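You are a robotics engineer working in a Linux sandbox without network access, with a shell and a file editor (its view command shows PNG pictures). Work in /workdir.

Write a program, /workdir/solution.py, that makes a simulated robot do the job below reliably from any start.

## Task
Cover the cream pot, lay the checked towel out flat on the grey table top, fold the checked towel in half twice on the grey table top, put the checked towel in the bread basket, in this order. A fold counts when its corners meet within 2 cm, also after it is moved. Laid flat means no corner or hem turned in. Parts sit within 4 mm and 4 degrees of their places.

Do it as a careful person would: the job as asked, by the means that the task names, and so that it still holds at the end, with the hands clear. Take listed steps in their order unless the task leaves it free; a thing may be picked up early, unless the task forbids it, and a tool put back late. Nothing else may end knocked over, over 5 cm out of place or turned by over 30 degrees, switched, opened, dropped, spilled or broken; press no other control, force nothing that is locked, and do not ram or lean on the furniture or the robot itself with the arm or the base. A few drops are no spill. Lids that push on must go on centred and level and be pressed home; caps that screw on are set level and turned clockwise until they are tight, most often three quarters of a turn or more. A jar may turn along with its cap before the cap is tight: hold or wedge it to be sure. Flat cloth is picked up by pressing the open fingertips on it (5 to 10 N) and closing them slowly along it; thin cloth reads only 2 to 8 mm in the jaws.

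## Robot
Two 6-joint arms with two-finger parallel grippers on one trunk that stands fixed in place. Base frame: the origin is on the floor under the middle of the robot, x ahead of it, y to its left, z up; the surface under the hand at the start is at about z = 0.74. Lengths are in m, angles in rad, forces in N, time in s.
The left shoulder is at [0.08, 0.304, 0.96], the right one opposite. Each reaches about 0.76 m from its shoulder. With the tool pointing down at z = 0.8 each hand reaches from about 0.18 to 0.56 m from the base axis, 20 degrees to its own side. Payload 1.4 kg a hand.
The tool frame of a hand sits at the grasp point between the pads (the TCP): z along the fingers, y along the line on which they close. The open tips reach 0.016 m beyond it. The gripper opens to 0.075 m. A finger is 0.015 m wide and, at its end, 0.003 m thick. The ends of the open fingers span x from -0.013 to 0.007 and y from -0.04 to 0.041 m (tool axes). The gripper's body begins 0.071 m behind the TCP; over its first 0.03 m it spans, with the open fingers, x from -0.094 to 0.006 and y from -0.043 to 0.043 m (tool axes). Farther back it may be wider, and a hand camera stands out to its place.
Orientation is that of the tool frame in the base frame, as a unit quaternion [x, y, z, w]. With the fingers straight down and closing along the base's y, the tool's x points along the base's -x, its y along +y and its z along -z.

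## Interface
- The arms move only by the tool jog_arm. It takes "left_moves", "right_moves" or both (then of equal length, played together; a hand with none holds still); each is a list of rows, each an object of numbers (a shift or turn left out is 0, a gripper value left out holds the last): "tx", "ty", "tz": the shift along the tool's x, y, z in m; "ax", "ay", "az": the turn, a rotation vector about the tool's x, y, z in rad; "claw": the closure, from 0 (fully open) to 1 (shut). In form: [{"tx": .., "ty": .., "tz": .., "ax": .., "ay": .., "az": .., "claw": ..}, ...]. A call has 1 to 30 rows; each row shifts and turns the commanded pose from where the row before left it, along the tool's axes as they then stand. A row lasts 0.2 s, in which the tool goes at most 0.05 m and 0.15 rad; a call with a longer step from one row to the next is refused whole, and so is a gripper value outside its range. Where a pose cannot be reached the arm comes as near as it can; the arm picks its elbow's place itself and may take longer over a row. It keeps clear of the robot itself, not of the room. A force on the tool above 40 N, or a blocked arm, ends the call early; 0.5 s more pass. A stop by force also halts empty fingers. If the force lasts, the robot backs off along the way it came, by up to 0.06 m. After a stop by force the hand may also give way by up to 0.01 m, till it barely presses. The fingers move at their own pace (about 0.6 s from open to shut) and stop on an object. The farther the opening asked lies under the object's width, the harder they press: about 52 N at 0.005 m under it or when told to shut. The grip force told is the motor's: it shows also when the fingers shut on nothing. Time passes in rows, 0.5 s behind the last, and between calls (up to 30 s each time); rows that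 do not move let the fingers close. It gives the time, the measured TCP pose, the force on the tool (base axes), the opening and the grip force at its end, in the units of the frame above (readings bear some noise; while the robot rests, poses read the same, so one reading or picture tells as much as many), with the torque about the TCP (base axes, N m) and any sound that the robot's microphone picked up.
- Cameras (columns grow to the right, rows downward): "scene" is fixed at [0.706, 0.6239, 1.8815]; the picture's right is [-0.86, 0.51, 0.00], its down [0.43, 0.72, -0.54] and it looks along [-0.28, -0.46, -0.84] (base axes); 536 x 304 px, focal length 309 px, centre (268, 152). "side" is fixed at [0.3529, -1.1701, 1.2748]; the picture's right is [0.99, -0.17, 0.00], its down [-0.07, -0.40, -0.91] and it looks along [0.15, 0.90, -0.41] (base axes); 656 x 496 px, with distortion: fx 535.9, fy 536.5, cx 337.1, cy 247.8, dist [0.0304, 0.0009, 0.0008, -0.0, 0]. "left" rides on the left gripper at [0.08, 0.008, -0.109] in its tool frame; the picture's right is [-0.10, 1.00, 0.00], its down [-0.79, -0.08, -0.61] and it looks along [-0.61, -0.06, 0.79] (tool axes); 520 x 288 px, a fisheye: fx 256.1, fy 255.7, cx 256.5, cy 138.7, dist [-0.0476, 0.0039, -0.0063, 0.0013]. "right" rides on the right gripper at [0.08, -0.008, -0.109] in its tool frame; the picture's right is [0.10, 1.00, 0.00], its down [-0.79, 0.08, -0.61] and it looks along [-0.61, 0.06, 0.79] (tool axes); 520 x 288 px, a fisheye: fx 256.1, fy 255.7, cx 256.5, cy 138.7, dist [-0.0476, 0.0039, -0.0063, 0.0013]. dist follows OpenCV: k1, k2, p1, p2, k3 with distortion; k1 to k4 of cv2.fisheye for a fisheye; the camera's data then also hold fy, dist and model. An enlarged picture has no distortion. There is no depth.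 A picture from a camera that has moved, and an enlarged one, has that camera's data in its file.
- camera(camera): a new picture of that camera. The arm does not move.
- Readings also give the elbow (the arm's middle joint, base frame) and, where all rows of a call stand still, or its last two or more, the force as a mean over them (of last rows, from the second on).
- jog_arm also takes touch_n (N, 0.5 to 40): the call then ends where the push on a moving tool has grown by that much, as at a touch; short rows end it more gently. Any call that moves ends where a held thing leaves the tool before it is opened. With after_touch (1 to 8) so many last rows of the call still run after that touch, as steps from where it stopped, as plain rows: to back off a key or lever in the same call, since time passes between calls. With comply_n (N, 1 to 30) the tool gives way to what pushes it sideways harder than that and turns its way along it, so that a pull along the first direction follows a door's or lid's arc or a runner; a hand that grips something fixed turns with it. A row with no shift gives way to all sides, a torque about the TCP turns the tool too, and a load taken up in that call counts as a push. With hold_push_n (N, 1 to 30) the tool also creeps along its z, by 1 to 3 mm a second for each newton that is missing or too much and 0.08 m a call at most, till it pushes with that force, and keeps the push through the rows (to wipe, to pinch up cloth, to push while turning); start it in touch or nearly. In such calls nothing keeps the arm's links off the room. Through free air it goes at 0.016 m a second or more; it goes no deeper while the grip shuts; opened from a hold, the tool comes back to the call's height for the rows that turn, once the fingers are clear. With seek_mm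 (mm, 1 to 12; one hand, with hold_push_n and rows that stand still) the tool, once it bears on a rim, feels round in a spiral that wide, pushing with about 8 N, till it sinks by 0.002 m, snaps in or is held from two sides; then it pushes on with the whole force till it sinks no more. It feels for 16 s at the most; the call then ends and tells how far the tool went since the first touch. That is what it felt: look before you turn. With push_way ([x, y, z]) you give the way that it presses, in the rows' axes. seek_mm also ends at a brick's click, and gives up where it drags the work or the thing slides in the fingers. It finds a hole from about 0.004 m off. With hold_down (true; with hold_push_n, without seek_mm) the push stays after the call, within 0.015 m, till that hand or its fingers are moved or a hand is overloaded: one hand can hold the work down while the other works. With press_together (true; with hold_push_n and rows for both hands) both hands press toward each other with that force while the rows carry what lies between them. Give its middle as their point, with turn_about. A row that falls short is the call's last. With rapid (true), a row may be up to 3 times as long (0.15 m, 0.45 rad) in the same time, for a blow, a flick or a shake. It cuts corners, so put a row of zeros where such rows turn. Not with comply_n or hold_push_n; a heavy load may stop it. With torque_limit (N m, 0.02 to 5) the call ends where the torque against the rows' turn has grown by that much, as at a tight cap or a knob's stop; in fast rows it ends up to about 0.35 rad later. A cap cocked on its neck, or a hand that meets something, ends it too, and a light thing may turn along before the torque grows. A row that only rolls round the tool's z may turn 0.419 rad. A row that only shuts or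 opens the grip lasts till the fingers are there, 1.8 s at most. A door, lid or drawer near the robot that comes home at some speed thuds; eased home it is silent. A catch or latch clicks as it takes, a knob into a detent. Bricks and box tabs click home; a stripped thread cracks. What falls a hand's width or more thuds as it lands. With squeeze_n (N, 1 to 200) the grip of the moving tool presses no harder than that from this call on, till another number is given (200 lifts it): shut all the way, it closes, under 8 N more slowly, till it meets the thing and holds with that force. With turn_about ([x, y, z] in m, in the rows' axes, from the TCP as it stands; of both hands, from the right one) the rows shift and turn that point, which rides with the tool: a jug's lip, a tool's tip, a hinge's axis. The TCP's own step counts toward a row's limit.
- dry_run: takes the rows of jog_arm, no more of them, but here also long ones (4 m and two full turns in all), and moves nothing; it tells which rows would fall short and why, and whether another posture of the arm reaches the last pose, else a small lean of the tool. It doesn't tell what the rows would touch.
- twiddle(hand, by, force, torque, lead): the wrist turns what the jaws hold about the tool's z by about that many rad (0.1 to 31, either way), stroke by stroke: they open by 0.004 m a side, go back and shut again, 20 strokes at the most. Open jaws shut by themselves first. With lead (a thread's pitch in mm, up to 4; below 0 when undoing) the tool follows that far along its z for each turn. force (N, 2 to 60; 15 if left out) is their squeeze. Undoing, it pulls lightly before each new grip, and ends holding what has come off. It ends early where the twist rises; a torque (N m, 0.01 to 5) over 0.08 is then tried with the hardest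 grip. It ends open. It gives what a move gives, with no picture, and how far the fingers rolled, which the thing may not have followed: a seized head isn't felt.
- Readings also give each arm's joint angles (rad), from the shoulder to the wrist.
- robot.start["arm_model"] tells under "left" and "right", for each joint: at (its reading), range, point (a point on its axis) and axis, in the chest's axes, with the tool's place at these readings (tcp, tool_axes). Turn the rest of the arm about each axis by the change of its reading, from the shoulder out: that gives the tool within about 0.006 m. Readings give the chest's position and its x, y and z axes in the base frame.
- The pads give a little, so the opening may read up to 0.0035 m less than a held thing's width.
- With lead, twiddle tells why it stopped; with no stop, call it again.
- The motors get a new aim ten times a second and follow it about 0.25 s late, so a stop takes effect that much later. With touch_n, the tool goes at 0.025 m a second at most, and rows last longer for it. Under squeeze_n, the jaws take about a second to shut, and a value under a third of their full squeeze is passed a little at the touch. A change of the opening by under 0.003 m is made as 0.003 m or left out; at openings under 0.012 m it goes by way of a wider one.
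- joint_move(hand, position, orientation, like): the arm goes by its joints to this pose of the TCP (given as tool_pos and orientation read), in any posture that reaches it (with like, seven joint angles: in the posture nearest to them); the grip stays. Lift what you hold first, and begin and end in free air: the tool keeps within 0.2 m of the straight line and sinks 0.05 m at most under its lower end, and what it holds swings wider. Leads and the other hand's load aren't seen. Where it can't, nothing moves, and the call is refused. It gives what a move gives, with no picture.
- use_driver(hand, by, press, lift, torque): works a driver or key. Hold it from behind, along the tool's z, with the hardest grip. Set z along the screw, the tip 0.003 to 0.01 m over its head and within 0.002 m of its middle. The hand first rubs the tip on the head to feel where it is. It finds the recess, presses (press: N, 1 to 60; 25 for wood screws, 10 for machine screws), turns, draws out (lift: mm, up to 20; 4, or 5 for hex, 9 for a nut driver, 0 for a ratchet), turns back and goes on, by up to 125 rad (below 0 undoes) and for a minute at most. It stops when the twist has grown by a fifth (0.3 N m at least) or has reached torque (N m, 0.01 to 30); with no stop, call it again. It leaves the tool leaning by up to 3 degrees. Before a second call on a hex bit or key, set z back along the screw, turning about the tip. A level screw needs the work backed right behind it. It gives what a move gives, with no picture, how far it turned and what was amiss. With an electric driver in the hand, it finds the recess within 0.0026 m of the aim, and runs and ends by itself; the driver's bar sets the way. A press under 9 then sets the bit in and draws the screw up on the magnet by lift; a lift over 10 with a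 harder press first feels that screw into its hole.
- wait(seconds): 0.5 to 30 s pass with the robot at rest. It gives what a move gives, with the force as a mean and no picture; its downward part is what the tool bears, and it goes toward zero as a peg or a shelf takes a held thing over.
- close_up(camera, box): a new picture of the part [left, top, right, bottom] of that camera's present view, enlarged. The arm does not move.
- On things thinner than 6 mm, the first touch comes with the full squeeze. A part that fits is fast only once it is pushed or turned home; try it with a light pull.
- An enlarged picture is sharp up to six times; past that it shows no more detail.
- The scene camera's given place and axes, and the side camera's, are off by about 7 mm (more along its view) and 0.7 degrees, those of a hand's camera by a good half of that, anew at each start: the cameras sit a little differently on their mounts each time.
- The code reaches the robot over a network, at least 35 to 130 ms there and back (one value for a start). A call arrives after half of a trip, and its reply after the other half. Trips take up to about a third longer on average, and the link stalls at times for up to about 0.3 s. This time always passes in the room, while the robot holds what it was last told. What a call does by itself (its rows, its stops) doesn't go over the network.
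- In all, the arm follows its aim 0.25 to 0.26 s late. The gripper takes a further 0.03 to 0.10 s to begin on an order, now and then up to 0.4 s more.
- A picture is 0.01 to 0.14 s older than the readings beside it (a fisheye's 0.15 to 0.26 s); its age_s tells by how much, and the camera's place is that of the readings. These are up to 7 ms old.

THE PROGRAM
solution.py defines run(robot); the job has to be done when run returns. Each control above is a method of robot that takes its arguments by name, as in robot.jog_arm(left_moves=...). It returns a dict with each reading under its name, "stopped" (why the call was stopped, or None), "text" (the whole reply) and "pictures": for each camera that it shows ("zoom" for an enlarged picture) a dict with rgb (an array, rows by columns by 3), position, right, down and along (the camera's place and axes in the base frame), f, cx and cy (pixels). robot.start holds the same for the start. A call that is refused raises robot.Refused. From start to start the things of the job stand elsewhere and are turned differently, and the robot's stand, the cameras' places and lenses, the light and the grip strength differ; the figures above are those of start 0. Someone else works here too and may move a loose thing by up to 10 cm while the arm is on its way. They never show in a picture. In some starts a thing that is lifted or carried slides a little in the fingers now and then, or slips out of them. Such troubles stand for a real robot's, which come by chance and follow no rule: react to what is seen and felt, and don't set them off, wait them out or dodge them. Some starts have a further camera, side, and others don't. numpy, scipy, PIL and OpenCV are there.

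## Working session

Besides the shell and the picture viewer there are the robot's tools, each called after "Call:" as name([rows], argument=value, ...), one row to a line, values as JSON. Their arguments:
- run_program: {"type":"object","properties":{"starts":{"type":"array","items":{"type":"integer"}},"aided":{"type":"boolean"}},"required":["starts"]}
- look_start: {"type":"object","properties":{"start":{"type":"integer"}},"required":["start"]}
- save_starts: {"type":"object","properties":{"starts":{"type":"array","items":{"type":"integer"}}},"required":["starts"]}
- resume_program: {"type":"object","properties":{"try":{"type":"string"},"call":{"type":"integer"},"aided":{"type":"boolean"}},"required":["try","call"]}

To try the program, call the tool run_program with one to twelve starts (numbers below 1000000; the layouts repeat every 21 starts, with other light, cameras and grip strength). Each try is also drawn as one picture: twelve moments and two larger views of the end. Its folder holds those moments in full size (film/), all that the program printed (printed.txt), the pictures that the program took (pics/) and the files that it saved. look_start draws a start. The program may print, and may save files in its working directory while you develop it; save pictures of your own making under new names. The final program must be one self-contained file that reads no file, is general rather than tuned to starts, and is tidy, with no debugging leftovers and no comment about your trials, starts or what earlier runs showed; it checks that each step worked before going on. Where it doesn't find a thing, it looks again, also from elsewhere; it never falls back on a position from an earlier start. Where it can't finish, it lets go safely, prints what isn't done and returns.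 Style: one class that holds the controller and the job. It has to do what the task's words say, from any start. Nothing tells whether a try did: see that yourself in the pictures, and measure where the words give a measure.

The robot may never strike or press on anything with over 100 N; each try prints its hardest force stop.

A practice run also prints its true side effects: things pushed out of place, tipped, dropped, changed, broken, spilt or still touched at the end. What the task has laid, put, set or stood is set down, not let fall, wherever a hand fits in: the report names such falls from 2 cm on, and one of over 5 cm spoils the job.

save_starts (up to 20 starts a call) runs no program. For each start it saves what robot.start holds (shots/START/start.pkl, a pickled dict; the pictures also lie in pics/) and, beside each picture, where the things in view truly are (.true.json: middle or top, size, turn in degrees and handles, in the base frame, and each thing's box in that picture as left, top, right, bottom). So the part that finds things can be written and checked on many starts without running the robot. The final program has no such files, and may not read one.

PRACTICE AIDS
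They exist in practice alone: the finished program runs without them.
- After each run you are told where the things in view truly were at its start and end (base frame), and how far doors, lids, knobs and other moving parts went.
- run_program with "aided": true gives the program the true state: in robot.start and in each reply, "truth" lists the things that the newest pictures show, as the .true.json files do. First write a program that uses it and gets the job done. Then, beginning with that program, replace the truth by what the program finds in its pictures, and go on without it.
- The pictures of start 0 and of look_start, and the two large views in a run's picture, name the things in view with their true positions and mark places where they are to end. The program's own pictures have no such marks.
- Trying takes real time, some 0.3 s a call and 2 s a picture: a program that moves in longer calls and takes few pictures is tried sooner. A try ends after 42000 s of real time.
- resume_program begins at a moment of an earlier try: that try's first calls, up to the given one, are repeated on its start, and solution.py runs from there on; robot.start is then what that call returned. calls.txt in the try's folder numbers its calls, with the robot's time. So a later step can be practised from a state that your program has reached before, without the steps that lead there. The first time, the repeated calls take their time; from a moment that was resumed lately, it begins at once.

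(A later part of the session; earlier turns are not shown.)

```bash
cd /workdir; cat src/30_sight.py src/35_lid.py src/devtail.py
```

```text
    # ------------------------------------------------------------------ seeing the towel

    def hidden(self, view, for_cloth=False):
        """The pixels of a hand's view that show its own gripper or, when looking for cloth, the pot."""
        height, width = view["rgb"].shape[:2]
        if view["camera"] not in HANDS:
            return np.zeros((height, width), np.uint8)
        position, axes = view["tool"]
        lines = sight_lines(view, np.stack(np.meshgrid(np.arange(width), np.arange(height)), -1)) @ view["axes"].T @ axes
        lens = (view["position"] - position) @ axes
        hits = lens + lines * (FINGERTIP[2] - lens[2]) / np.maximum(lines[..., 2:], 0.01)
        back, aside = 0.01 - hits[..., 0], abs(hits[..., 1]) - view["opening"] / 2
        mask = ((back > 0) & (aside > -0.004 - 0.1 * back) & (aside < 0.009 + 1.25 * back) | (back > 0.09)).astype(np.uint8)
        if for_cloth and (self.pot[:3] - view["position"]) @ view["axes"][:, 2] > 0.06:
            mask |= silhouette(view, round_body(((0.046, -0.06), (0.046, 0.01), (0.02, 0.04)), self.pot))
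        return mask

    def from_above(self, views):
        """A map of the table's log colours, less those of its bare top, and where they were seen."""
        points = at_height(GRID, TABLE_Z)
        inside = (abs(self.on_table(GRID)) < TABLE_HALF + 0.03).all(-1)
        colours, nearest = np.zeros(points.shape, np.float32), np.full(inside.shape, 0.8)
        for view in views:
            pixels = project(view, points).astype(np.float32)
            logs = np.log(cv2.GaussianBlur(view["rgb"].astype(np.float32), (0, 0), 1.2) + 6)
            logs = cv2.remap(logs, pixels, None, cv2.INTER_LINEAR, borderMode=cv2.BORDER_REPLICATE)
            seen = inside & (cv2.remap(1 - self.hidden(view, True), pixels, None, cv2.INTER_NEAREST) > 0)
            seen &= logs.max(-1) > np.median(logs[seen]) - 0.9
            blue = logs[..., 2] - logs[..., 0]
            change = cv2.blur(abs(blue - cv2.blur(blue, (15, 15))), (9, 9))
            bare = seen & (change <= np.percentile(change[seen], 15))
            distance = norm(points - view["position"])
            better = seen & (distance < nearest)
            colours[better], nearest[better] = logs[better] - np.median(logs[bare], axis=0), distance[better]
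        return colours, nearest < 0.8

    def towel_in(self, views):
        """The towel's outline on the map, with its area, its corners and the lie of its checks."""
        colours, seen = self.from_above(views)
        tint, blue = colours @ [0.75, -2, 1.25], colours @ [-1, 0, 1]
        stripes = cv2.morphologyEx(((tint > 0.05) & (blue > 0.02)).astype(np.uint8), cv2.MORPH_OPEN, disc(0.002))
        white = (blue < -0.04) & (blue > -0.3) & (colours[..., 0] > -0.1) & (cv2.dilate(stripes, disc(0.016)) > 0)
        top = (abs(self.on_table(GRID)) < TABLE_HALF - 0.003).all(-1)
        mask = (cv2.morphologyEx(stripes * top, cv2.MORPH_CLOSE, disc(0.014)) | white) * top
        mask = cv2.morphologyEx(cv2.morphologyEx(mask, cv2.MORPH_CLOSE, disc(0.004)), cv2.MORPH_OPEN, disc(0.002))
        labels = ndimage.label(ndimage.binary_fill_holes(mask))[0]
        votes = np.bincount(labels[(blue > 0.3) & (labels > 0)], minlength=1)
        if votes.max() < 40:
            raise RuntimeError("the towel is not in view")
        mask = labels == votes.argmax()
        along, both, aside = (ndimage.gaussian_filter(np.clip(tint, -0.1, 0.3), 2.5, order) for order in ((2, 0), (1, 1), (0, 2)))
        bend = (along - aside + 2j * both) * mask
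        weave = ndimage.gaussian_filter(bend**2, 6) / (ndimage.gaussian_filter(abs(bend)**2, 6) + 1e-7)
        towel = SimpleNamespace(mask=mask, seen=seen, colours=colours, blue=blue, weave=weave, points=GRID[mask],
                                area=mask.sum() * CELL**2 / (TOWEL_LONG * TOWEL_SHORT))
        towel.corners = self.corners_of(towel)
        return towel

    def corners_of(self, towel):
        """The points of an outline, each with its tip, the way into the cloth and how like a hemmed corner it is."""
        window = disc(0.03).astype(np.float32)
        share = cv2.filter2D((towel.mask | ~towel.seen).astype(np.float32), -1, window / window.sum())
        share = np.where(towel.mask & ~ndimage.binary_erosion(towel.mask), share, 1)
        corners = []
        for index in np.argwhere((share < 0.39) & (share == ndimage.minimum_filter(share, 21))):
            tip = GRID[tuple(index)]
            inward = unit(towel.points[norm(towel.points - tip) < 0.04].mean(0) - tip)
            weave = on_map(towel.weave, tip + np.outer([0.025, 0.04, 0.055], inward)).mean()
            likeness = -(weave * np.exp(-4j * bearing(inward))).real - 10 * max(abs(share[tuple(index)] - 0.26) - 0.02, 0)
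            free = self.off_basket(tip) > 0.025 and (abs(self.on_table(tip + 0.02 * inward)) < TABLE_HALF).all()
            if free and all(norm(corner.tip - tip) > 0.02 for corner in corners):
                corners.append(SimpleNamespace(tip=tip, inward=inward, likeness=likeness))
        return corners

    def overlook(self, aside=None):
        """Look across the working part of the table, each hand from its own side."""
        aside, views = self.centre if aside is None else aside, []
        limits = self.on_table(np.array([[0.4, -0.46], [0.4, 0.48]]))[:, 1]
        for lean in (-0.05, 0.33):
            self.move({hand: [self.raised(hand), self.station(hand, -0.19, np.clip(aside + 0.22 * SIDE[hand], *limits), 0.3, -1.4 * SIDE[hand], lean)]
                       for hand in HANDS}, claw=0, rest=2)
            views += [self.look(hand, WIDE_BOX) for hand in HANDS]
        return self.towel_in(views)

    def view_down(self, hand, point, distance=0.2):
        """A hand's wide picture of the table round a point."""
        self.regard(hand, at_height(point, TABLE_Z), distance)
        return self.look(hand, WIDE_BOX)

    def find_towel(self):
        """Look for the towel on the working part of the table and, failing that, in the basket and farther out."""
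        with contextlib.suppress(RuntimeError):
            return self.overlook()
        views = []
        for hand, point in (("right", self.basket), ("right", self.spot(0, 0)), ("left", self.spot(0.05, 0.35))):
            self.park(OTHER[hand])
            views.append(self.view_down(hand, point, 0.25))
        return self.towel_in(views)

    @staticmethod
    def outermost(towel, points, direction):
        """The one of some points of the towel that lies farthest in a direction, taken as a corner."""
        tip = points[(points @ direction).argmax()]
        return SimpleNamespace(tip=tip, inward=unit(towel.points[norm(towel.points - tip) < 0.04].mean(0) - tip), likeness=0)

    def same_corner(self, towel, corner):
        """A corner as a new look at the towel shows it."""
        found = [seen for seen in towel.corners if norm(seen.tip - corner.tip) < 0.05]
        if found:
            return min(found, key=lambda seen: norm(seen.tip - corner.tip))
        near = towel.points[norm(towel.points - corner.tip) < 0.08]
        if len(near) < 200:
            raise RuntimeError("the corner is not where it was")
        return self.outermost(towel, near, -corner.inward)

    @staticmethod
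    def rectangle_of(towel):
        """The corners of the rectangle round the towel, and how far the cloth stays off each."""
        box = cv2.boxPoints(cv2.minAreaRect(towel.points.astype(np.float32))).astype(float)
        return box, np.array([norm(towel.points - corner).min() for corner in box])

    # ------------------------------------------------------------------ covering the pot

    def inspect_pot(self, hand):
        """Look at the pot and its lid from three sides and measure their poses. Tells whether both were found."""
        views, middle = [], (self.pot + self.lid)[:3] / 2
        for swing in (-0.6, 0.6, 0):
            self.regard(hand, middle, 0.13, swing)
            views.append(self.look_at(hand, middle, 0.07 + norm(self.pot[:2] - self.lid[:2]) * 0.6))
        pot, lid = self.blue_things(views)
        if lid is None:
            return False
        if lid[2] < POT_RIM:
            (pot, pot_fits), (lid, lid_fits) = self.fit_round(views, POT, pot, 0.001), self.fit_round(views, LID, lid, 0.2)
            lid_fits *= lid[2] < POT_RIM - 0.025
        else:
            pot = self.pot if norm(self.pot[:2] - pot[:2]) < 0.04 else pot
            (lid, lid_fits), pot_fits = self.fit_round(views, LID_ON_POT, pot, 0.2), 1
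        self.note("inspected", pot, lid, round(pot_fits, 2), round(lid_fits, 2))
        if min(pot_fits, lid_fits) > 0.6 and abs(pot[2] - POT_RIM) < 0.012 and norm(lid[3:]) < 0.5:
            self.pot, self.lid = pot, lid
            return True
        return False

    def covered(self):
        return norm(self.lid[:2] - self.pot[:2]) < 0.013 and abs(self.lid[2] - self.pot[2]) < 0.007 and norm(self.lid[3:]) < 0.07

    def knob_place(self, hand, lid, lean, back=0.0):
        """The place at which the pads close on the knob, with the fingers leaning by so much against the lid's axis."""
        heading = bearing(lid[:2] - SHOULDER[hand][:2])
        place = np.r_[lid[:3] + turn([*lid[3:], 0]) @ (KNOB * UP), heading, lean - lid[3:] @ across(way(heading)), lid[3:] @ way(heading)]
        place[:3] += axes_at(place) @ [0.004, 0, 0.01 - back]
        return place

    def take_lid(self, hand, seen_twice):
        """Grip the lid by its knob and lift it. Returns the fingers' lean against it and its place in the tool's axes."""
        for _ in range(3):
            demands = ((self.lid, 4), (self.pot + [0, 0, 0.02, 0, 0], 2))
            lean = min(np.arange(0.5, 1.01, 0.025), key=lambda lean: lean + sum(
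                weight * (self.orientation(hand, self.knob_place(hand, pose, lean - 0.025), 0) is None) for pose, weight in demands))
            place = self.knob_place(hand, self.lid, lean, 0.04)
            self.move({hand: [shifted(place, rise=0.03), place]}, pace=0.03, claw=0.3)
            self.settle([hand])
            view = self.look_at(hand, self.lid, 0.08)
            lid, fits = self.fit_round([view], LID if self.lid[2] < POT_RIM - 0.015 else LID_ON_POT, self.lid, 0.02)
            self.note("lid near", lid, round(fits, 2), round(lean, 2))
            # The towel may hide the lid from here; then it is enough that the knob shows, or that two inspections agree.
            if fits < 0.7 and (seen_twice or self.blue_in(view, 0.27)[silhouette(view, round_body(LID[-2:], self.lid))].mean() > 0.7):
                break
            moved = norm(lid[:3] - self.lid[:3])
            if fits < 0.7 or moved > 0.03:
                raise RuntimeError("the lid is not where it was")
            self.lid = lid
            if moved < 0.008:
                break
        self.move({hand: [self.knob_place(hand, self.lid, lean)]}, pace=0.012)
        self.settle([hand], 0.0015)
        self.grip([hand], 0)
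        self.note("lid grip", self.opening(hand), self.fingertips(hand) - self.place[hand][:3])
        position, axes = self.pose(hand)
        self.lift([hand], 0.03, pace=0.015)
        if not 0.016 < self.opening(hand) < 0.025:
            raise RuntimeError("the jaws do not hold the knob")
        return lean, (self.lid[:3] - position) @ axes * [1, 0, 1]

    def set_lid(self, hand, lean, held, bias):
        """Measure the lid in the jaws, hold it over the pot, measure the pot under it and ease it down."""
        def place_for(point):
            place = np.r_[point, bearing(point - SHOULDER[hand]), lean, 0]
            axes = self.orientation(hand, place)
            place[:3] += (axes_at(place) if axes is None else axes) @ (FINGERTIP - held)
            return place

        def held_pose():
            position, axes = self.pose(hand)
            return np.r_[position + axes @ held, 0, 0]

        aside = across(unit(self.pot[:2] - SHOULDER[hand][:2]))
        place = place_for(self.pot[:3] + np.r_[np.copysign(0.095, aside @ (self.lid - self.pot)[:2]) * aside, 0.03])
        self.move({hand: [shifted(self.place[hand], rise=max(place[2] - self.place[hand][2], 0)), place]}, pace=0.03, rest=2)
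        lid, fits = self.fit_round([self.look_at(hand, held_pose(), 0.06)], LID_IN_HAND, held_pose(), 0.02)
        self.note("lid held", lid, round(fits, 2), (lid - held_pose())[:3] @ self.pose(hand)[1])
        if fits < 0.5 or self.opening(hand) < 0.01:
            raise RuntimeError("the lid has slipped")
        held = held + (lid - held_pose())[:3] @ self.pose(hand)[1]
        for _ in range(3):
            seat = place_for(self.pot[:3] + np.r_[bias, 0])
            self.move({hand: [shifted(seat, rise=0.037), shifted(seat, rise=0.027)]}, pace=0.02)
            self.settle([hand], 0.001, 2)
            pot, fits = self.fit_round([self.look_at(hand, self.pot, 0.065)], POT, self.pot, 0.001, 0.001, round_body(LID, held_pose()))
            self.note("pot near", pot, round(fits, 2), (pot - self.pot)[:3] * 1000)
            moved = norm(pot - self.pot)
            if fits < (0.5 if moved > 0.005 else 0.1):
                raise RuntimeError("the pot is not where it was")
            self.pot = pot
            if moved < 0.005:
                break
        seat = place_for(self.pot[:3] + np.r_[bias, 0])
        for rise in (0.023, 0.02, 0.016, 0.012, 0.009, 0.006, 0.003, 0, -0.003):
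            self.place[hand] = shifted(seat, rise=rise)
            self.settle([hand], 0, 1)
            self.note("lid down", (self.fingertips(hand) - seat[:3]) * 1000)
            if rise < 0.005 and self.fingertips(hand)[2] > self.place[hand][2] + 0.0045:
                break
        self.lid = self.pot.copy()

    def cover_pot(self):
        bias, home = np.zeros(2), None
        for attempt in range(10):
            hand, before = min(HANDS, key=lambda hand: norm(self.lid[:3] - SHOULDER[hand])), self.lid
            self.park(OTHER[hand])
            if not self.inspect_pot(hand):
                self.search_pot(hand)
                continue
            if self.covered():
                return self.park(hand)
            if self.lid[2] > POT_RIM - 0.015:
                # A lid that catches on the rim has to go toward its low side.
                bias = bias / 2 - 0.002 * unit(across(self.lid[3:]))
            else:
                home = self.lid
            try:
                self.set_lid(hand, *self.take_lid(hand, attempt and norm((self.lid - before)[:3]) < 0.005), bias)
            except RuntimeError as setback:
                self.note("TROUBLE lid", setback)
                if self.holds(hand):
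                    self.lid = self.lid if home is None else home
                    self.move({hand: [shifted(self.knob_place(hand, self.lid, self.place[hand][4]), rise=rise) for rise in (0.08, 0.002)]}, pace=0.02)
            self.take_stock(hand)
            self.grip([hand], 0.05)
            back = -0.04 * axes_at(self.place[hand])[:, 2]
            self.move({hand: [shifted(self.place[hand], back[:2], back[2] + 0.005)]}, pace=0.02)
        raise RuntimeError("the lid does not sit on the pot")

    def search_pot(self, hand):
        """Look for the pot and its lid from higher up and all round where they were."""
        views = [self.look("scene")]
        for swing in (-0.7, 0, 0.7):
            self.regard(hand, self.pot[:3], 0.2, swing)
            views.append(self.look(hand))
        pot, lid = self.blue_things(views)
        if lid is not None:
            self.pot, self.lid = pot, lid


# ======== development harness
import pickle, sys, time, traceback
np.set_printoptions(precision=3, suppress=True, linewidth=200)
class Logged:
    def __init__(s, robot):
        s._r = robot; s.start = robot.start; s.Refused = robot.Refused; s.log = [('start', {}, robot.start)]; s.th = {}; s.t0 = time.time(); s.t = 0
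        s.note(robot.start)
    def note(s, r):
        for t in r.get('truth', []): s.th[t['name']] = t
        s.t = r.get('time_s', s.t)
    def __getattr__(s, n):
        def f(**k):
            try: r = getattr(s._r, n)(**k)
            except s.Refused as e:
                s.say('REFUSED', n, list(k), str(e)[:200])
                if 'push_way' not in k: raise RuntimeError('refused')
                k.pop('push_way')
                try: r = getattr(s._r, n)(**k)
                except s.Refused: k.pop('hold_push_n'); r = getattr(s._r, n)(**k)
            s.log.append((n, k, r)); s.note(r)
            odd = [q + ': ' + str(v)[:150] for q, v in r.items() if 'reach' in q or q == 'stopped' and v or 'sound' in q or 'heard' in q]
            if odd: s.say('!!', *odd)
            return r
        return f
    def say(s, *a): print('[%d %.0fs %.0fr]' % (len(s.log) - 1, s.t, time.time() - s.t0), *a, flush=True)
    def towel(s, tag=''):
        t = s.th.get('checked towel')
        if t: s.say(tag, 'towel', np.array(t['own_corners']).tolist(), t['lies_open'], t['top_z']); return np.array(t['own_corners'])
def dev_zoom(J, cam, P, rad):
    if cam not in J.robot.start.get('pictures', {}): v = J.look(cam)
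    else: v = J.view_of(cam, J.robot.start['pictures'][cam])
    H, W = v['rgb'].shape[:2]; u = project(v, P); d = rad * v['f'] / norm(np.array(P) - v['position']); u = np.clip(u, 5, [W - 5, H - 5])
    return J.look(cam, [int(max(0, u[0] - d)), int(max(0, u[1] - d)), int(min(W, u[0] + d)), int(min(H, u[1] + d))])
def packed(log):
    pack = lambda p: {**p, 'rgb': cv2.imencode('.jpg', p['rgb'][..., ::-1], [cv2.IMWRITE_JPEG_QUALITY, 96, cv2.IMWRITE_JPEG_SAMPLING_FACTOR, cv2.IMWRITE_JPEG_SAMPLING_FACTOR_444])[1].tobytes()}
    return [(n, k, {**r, 'pictures': {c: pack(p) for c, p in r.get('pictures', {}).items()}}) for n, k, r in log]
def run(robot):
    out = sys.stdout; sys.stdout = open('out.txt', 'w'); R = Logged(robot)
    try: experiment(R)
    except Exception: traceback.print_exc(file=sys.stdout); print(traceback.format_exc()[-80:], file=out)
    finally: R.say('end'); sys.stdout.close(); sys.stdout = out; pickle.dump(packed(R.log), open('log.pkl', 'wb'))
```

```bash
cd /workdir; cat tmp/base.py tmp/e8.py tmp/g4.py tmp/state.py v.sh build.sh
```

```text
LAYOUTS={0: [0.564, 0.436, 0.345, -0.363], 1: [0.595, 0.196, 0.45, -0.518], 2: [0.734, 0.29, 0.483, -0.496], 3: [0.275, 0.726, 0.716, 0.027], 4: [0.647, 0.035, 0.401, -0.687], 5: [0.607, 0.198, 0.441, -0.519], 6: [0.656, 0.304, 0.441, -0.395], 7: [0.681, 0.192, 0.45, -0.525], 8: [0.641, 0.042, 0.395, -0.688], 9: [0.695, 0.303, 0.41, -0.423], 10: [0.6, 0.283, 0.445, -0.453], 11: [0.622, 0.21, 0.439, -0.56], 12: [0.605, 0.341, 0.373, -0.436], 13: [0.579, 0.261, 0.391, -0.447], 14: [0.693, 0.396, 0.41, -0.324], 15: [0.497, 0.336, 0.304, -0.402], 16: [0.645, 0.432, 0.44, -0.322], 17: [0.695, 0.179, 0.441, -0.586], 18: [0.593, 0.278, 0.345, -0.514], 19: [0.643, 0.276, 0.379, -0.512], 20: [0.655, 0.297, 0.413, -0.448]}
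def layout(R):
    k=np.array(R.th['sour cream lid']['centre'][:2]+R.th['basket']['top'][:2]); return min(LAYOUTS,key=lambda s:norm(k-LAYOUTS[s]))
def setup(R):
    J=TowelJob(R)
    def note(*a):
        R.say(*a); th=R.th
        if a[0]=='table' and 'grey table top' in th: T=th['grey table top']; R.say('  ERR',(a[1]-np.r_[T['top'][:2],np.radians(T['yaw']+90)])*[1000,1000,57.3])
        if a[0]=='basket' and 'basket' in th: T=th['basket']; R.say('  ERR',(a[1]-np.r_[T['top'][:2],np.radians(T['yaw']+90)])*[1000,1000,57.3])
        if a[0] in('inspected','lid held') and 'sour cream lid' in th: R.say('  TRUE',th['sour cream pot']['centre'],th['sour cream lid']['centre'],th['sour cream lid']['tilt'])
        if a[0] in('hanging','laid','TROUBLE','shot','shot2'):
            P=at_height(J.spot(-0.17,J.centre),0.8)
            if a[0]=='shot2':
                H=[J.fingertips(h) for h in HANDS if J.holds(h)]; P=np.mean(H,0) if H else np.mean(fresh(J,R),0); P[2]=(P[2]+.74)/2
            dev_zoom(J,'side' if a[0] in('shot2','hanging') and 'side' in R.start['pictures'] and not(a[0]=='shot2' and P[1]<-.3 and P[1]*R.start['pictures']['side']['position'][1]>0) else 'scene',P,0.4 if a[0]!='shot2' else 0.25); R.towel()
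        if a[0]=='setting':
            for h in a[1:]: R.say(h,J.fingertips(h))
    J.note=note
    return J
def gaps(R,tag,pairs):
    C=R.towel(); R.say('GAP',tag,[((C[a]-C[b])*1000).round().tolist() for a,b in pairs])
def fresh(J,R):
    if not any(t['name']=='checked towel' for t in R.log[-1][2].get('truth',[])): J.look('scene')
    return np.array(R.th['checked towel']['own_corners'])
KEYS='joint_error base_error mount table_middle table_turn pot lid basket basket_edge board board_edge centre lane'.split()
def keep(J): pickle.dump({k:getattr(J,k) for k in KEYS},open('job.pkl','wb'))
def restore(R):
    now=R.wait(seconds=0.5); R.camera(camera='scene'); t0=R.start['time_s']
    s=min(STATES,key=lambda s:min(abs(t-t0)+1000*norm(np.array(p)-now['left_tool_pos']) for t,p in STATES[s][2])); st,d,_=STATES[s]
    R.start={**st,'pictures':{c:{**p,'rgb':np.zeros(p['rgb'],np.uint8)} for c,p in st['pictures'].items()}}
    J=setup(R); J.floor={'left':-.002,'right':V.get('floor',0.)}; J.__dict__.update(d); J.state=now
    if J.board is None: J.board=np.r_[J.spot(J.board_edge+.047,.355),J.table_turn]; J.lane=max(-.17,J.abreast(.35))
    keep(J); pickle.dump(R.start,open('start.pkl','wb'))
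    for h in HANDS: J.take_stock(h)
    R.say('restored',s); return J,s
class Late(Exception): pass
def mm(x): return (np.array(x)*1000).round().astype(int).tolist()
def pairs(C): return [mm(C[a]-C[b]) for a,b in ((0,3),(1,2),(0,1),(2,3))]
def worst(C,two):
    D=norm((C[:,None]-C)[...,:2]); return round(1000*(D.max() if two else np.sort(D,1)[:,1].max()))
def experiment(R):
    J=setup(R); n=layout(R); R.say('layout',n); base=J.note
    def note(*a):
        if a[0]=='folded':
            towel=a[1]; C=fresh(J,R); R.say('FOLDED',round(towel.area,3),(a[2]*1000).round(1),'WORST',worst(C,towel.area<.4),'GAP',pairs(C))
            dev_zoom(J,'scene',at_height(towel.points.mean(0),.75),.27 if towel.area>.4 else .17)
            return
        if a[0]=='ridge':
            for h in a[1:]: J.look(h)
            R.say('RIDGE',[round(J.opening(h),4) for h in a[1:]],[J.fingertips(h) for h in a[1:]]); R.towel(); return
        if a[0]=='shot2':
            H=[J.fingertips(h) for h in HANDS if J.holds(h)]
            if H and a[1] in('hangs','down','drawn','tilted'):
                P=np.mean(H,0); P[2]=(P[2]+.74)/2
                for cam in ('side','scene'):
                    if cam in R.start['pictures']: dev_zoom(J,cam,P,.27 if len(H)>1 and a[1]!='tilted' else .2)
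            C=fresh(J,R); R.say(*a,'gaps',pairs(C),'at',mm(C),mm(H)); return
        if a[0]=='hanging': return
        base(*a)
        if a[0]=='flat?':
            C=fresh(J,R); R.say('  TRUE sides',(norm(C-np.roll(C,1,0))*1000).round(),'z',((C[:,2]-.74)*1000).round(),'x',(J.on_table(C)[:,0]*1000).round())
        if a[0]=='COVERED': keep(J)
        if a[0]=='ROUND' and R.t>LIMIT: raise Late()
    J.note=note
    try:
        J.work(); R.say('DONE'); J.survey=lambda:None; J.cover_pot=lambda:None
        while R.t<LIMIT-120: J.work(); R.say('DONE')
    except Late: pass
LIMIT=640
def pairs(C): return [mm(C[a]-C[b]) for a,b in ((0,3),(1,2),(0,1),(2,3))]
def watch(J,R):
    base=J.note
    def note(*a):
        if a[0]=='folded':
            towel=a[1]; C=fresh(J,R); R.say('FOLDED',round(towel.area,3),(a[2]*1000).round(1),'GAP',pairs(C),'OUT',mm(R.th['checked towel']['corners']))
            dev_zoom(J,'scene',at_height(towel.points.mean(0),.75),.27 if towel.area>.4 else .17); return
        if a[0]=='ridge':
            for h in a[1:]: J.look(h)
            R.say('RIDGE',[round(J.opening(h),4) for h in a[1:]],[J.fingertips(h) for h in a[1:]]); R.towel(); return
        if a[0]=='shot2':
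            R.say(*a); H=[J.fingertips(h) for h in HANDS if J.holds(h)]
            if H:
                P=np.mean(H,0); P[2]=(P[2]+.74)/2
                for cam in ('side','scene'):
                    if cam in R.start['pictures']: dev_zoom(J,cam,P,.2)
            R.say('  gaps',pairs(fresh(J,R)),[J.fingertips(h) for h in HANDS if J.holds(h)]); return
        base(*a)
    J.note=note
def experiment(R):
    J,s=restore(R); watch(J,R)
    t=J.overlook(J.on_table(np.array([.4,0]))[1])
    if t.area>.7: t=J.fold_lengthwise(t)
    if t.area>.4: t=J.fold_across(t)
    if V.get('stop'): return
    J.put_in_basket(t)
"""state.py RUN_START... -> tmp/st.py with the job's state for resumes (keyed by layout)"""
import sys; sys.path.insert(0,'.')
from dev import *
import base64,zlib
out={}
for run in sys.argv[1:]:
    L=log(run); res=os.path.exists(f'runs/{run}/start.pkl')
    if not os.path.exists(f'runs/{run}/job.pkl'): J,V,L=scene_job(run)
    st=dict(pickle.load(open(f'runs/{run}/start.pkl','rb')) if res else L[0][2]); st['pictures']={c:{**p,'rgb':p['rgb'].shape} for c,p in st['pictures'].items()}; st.pop('truth',None); st.pop('text',None)
    f=f'runs/{run}/job.pkl'
    keys='joint_error base_error mount table_middle table_turn pot lid basket basket_edge board_edge centre'.split()
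    d=pickle.load(open(f,'rb')) if os.path.exists(f) else {k:getattr(J,k) for k in keys}
    if not os.path.exists(f):
        import re; txt=open(f'runs/{run}/out.txt').read(); num=lambda k:np.array(re.findall(r'r\] '+k+r' \[([^\]]*)\]',txt)[-1].split(),float)
        t=num('table'); d.update(table_middle=t[:2],table_turn=t[2],basket=num('basket'))
    out[run]=(st,d,[(r['time_s'],list(r['left_tool_pos'])) for n,k,r in L if 'left_tool_pos' in r])
open('tmp/st.py','w').write('import base64,zlib\nSTATES=pickle.loads(zlib.decompress(base64.b64decode(%r)))\n'%base64.b64encode(zlib.compress(pickle.dumps(out))))
#!/bin/bash
cd /workdir; echo "V=$2" > tmp/v.py; ./build.sh tmp/st.py tmp/base.py tmp/pp.py tmp/v.py $1
#!/bin/bash
cd /workdir; cat src/[0-9]*.py src/devtail.py "$@" > solution.py; python3 -m py_compile solution.py; date
```

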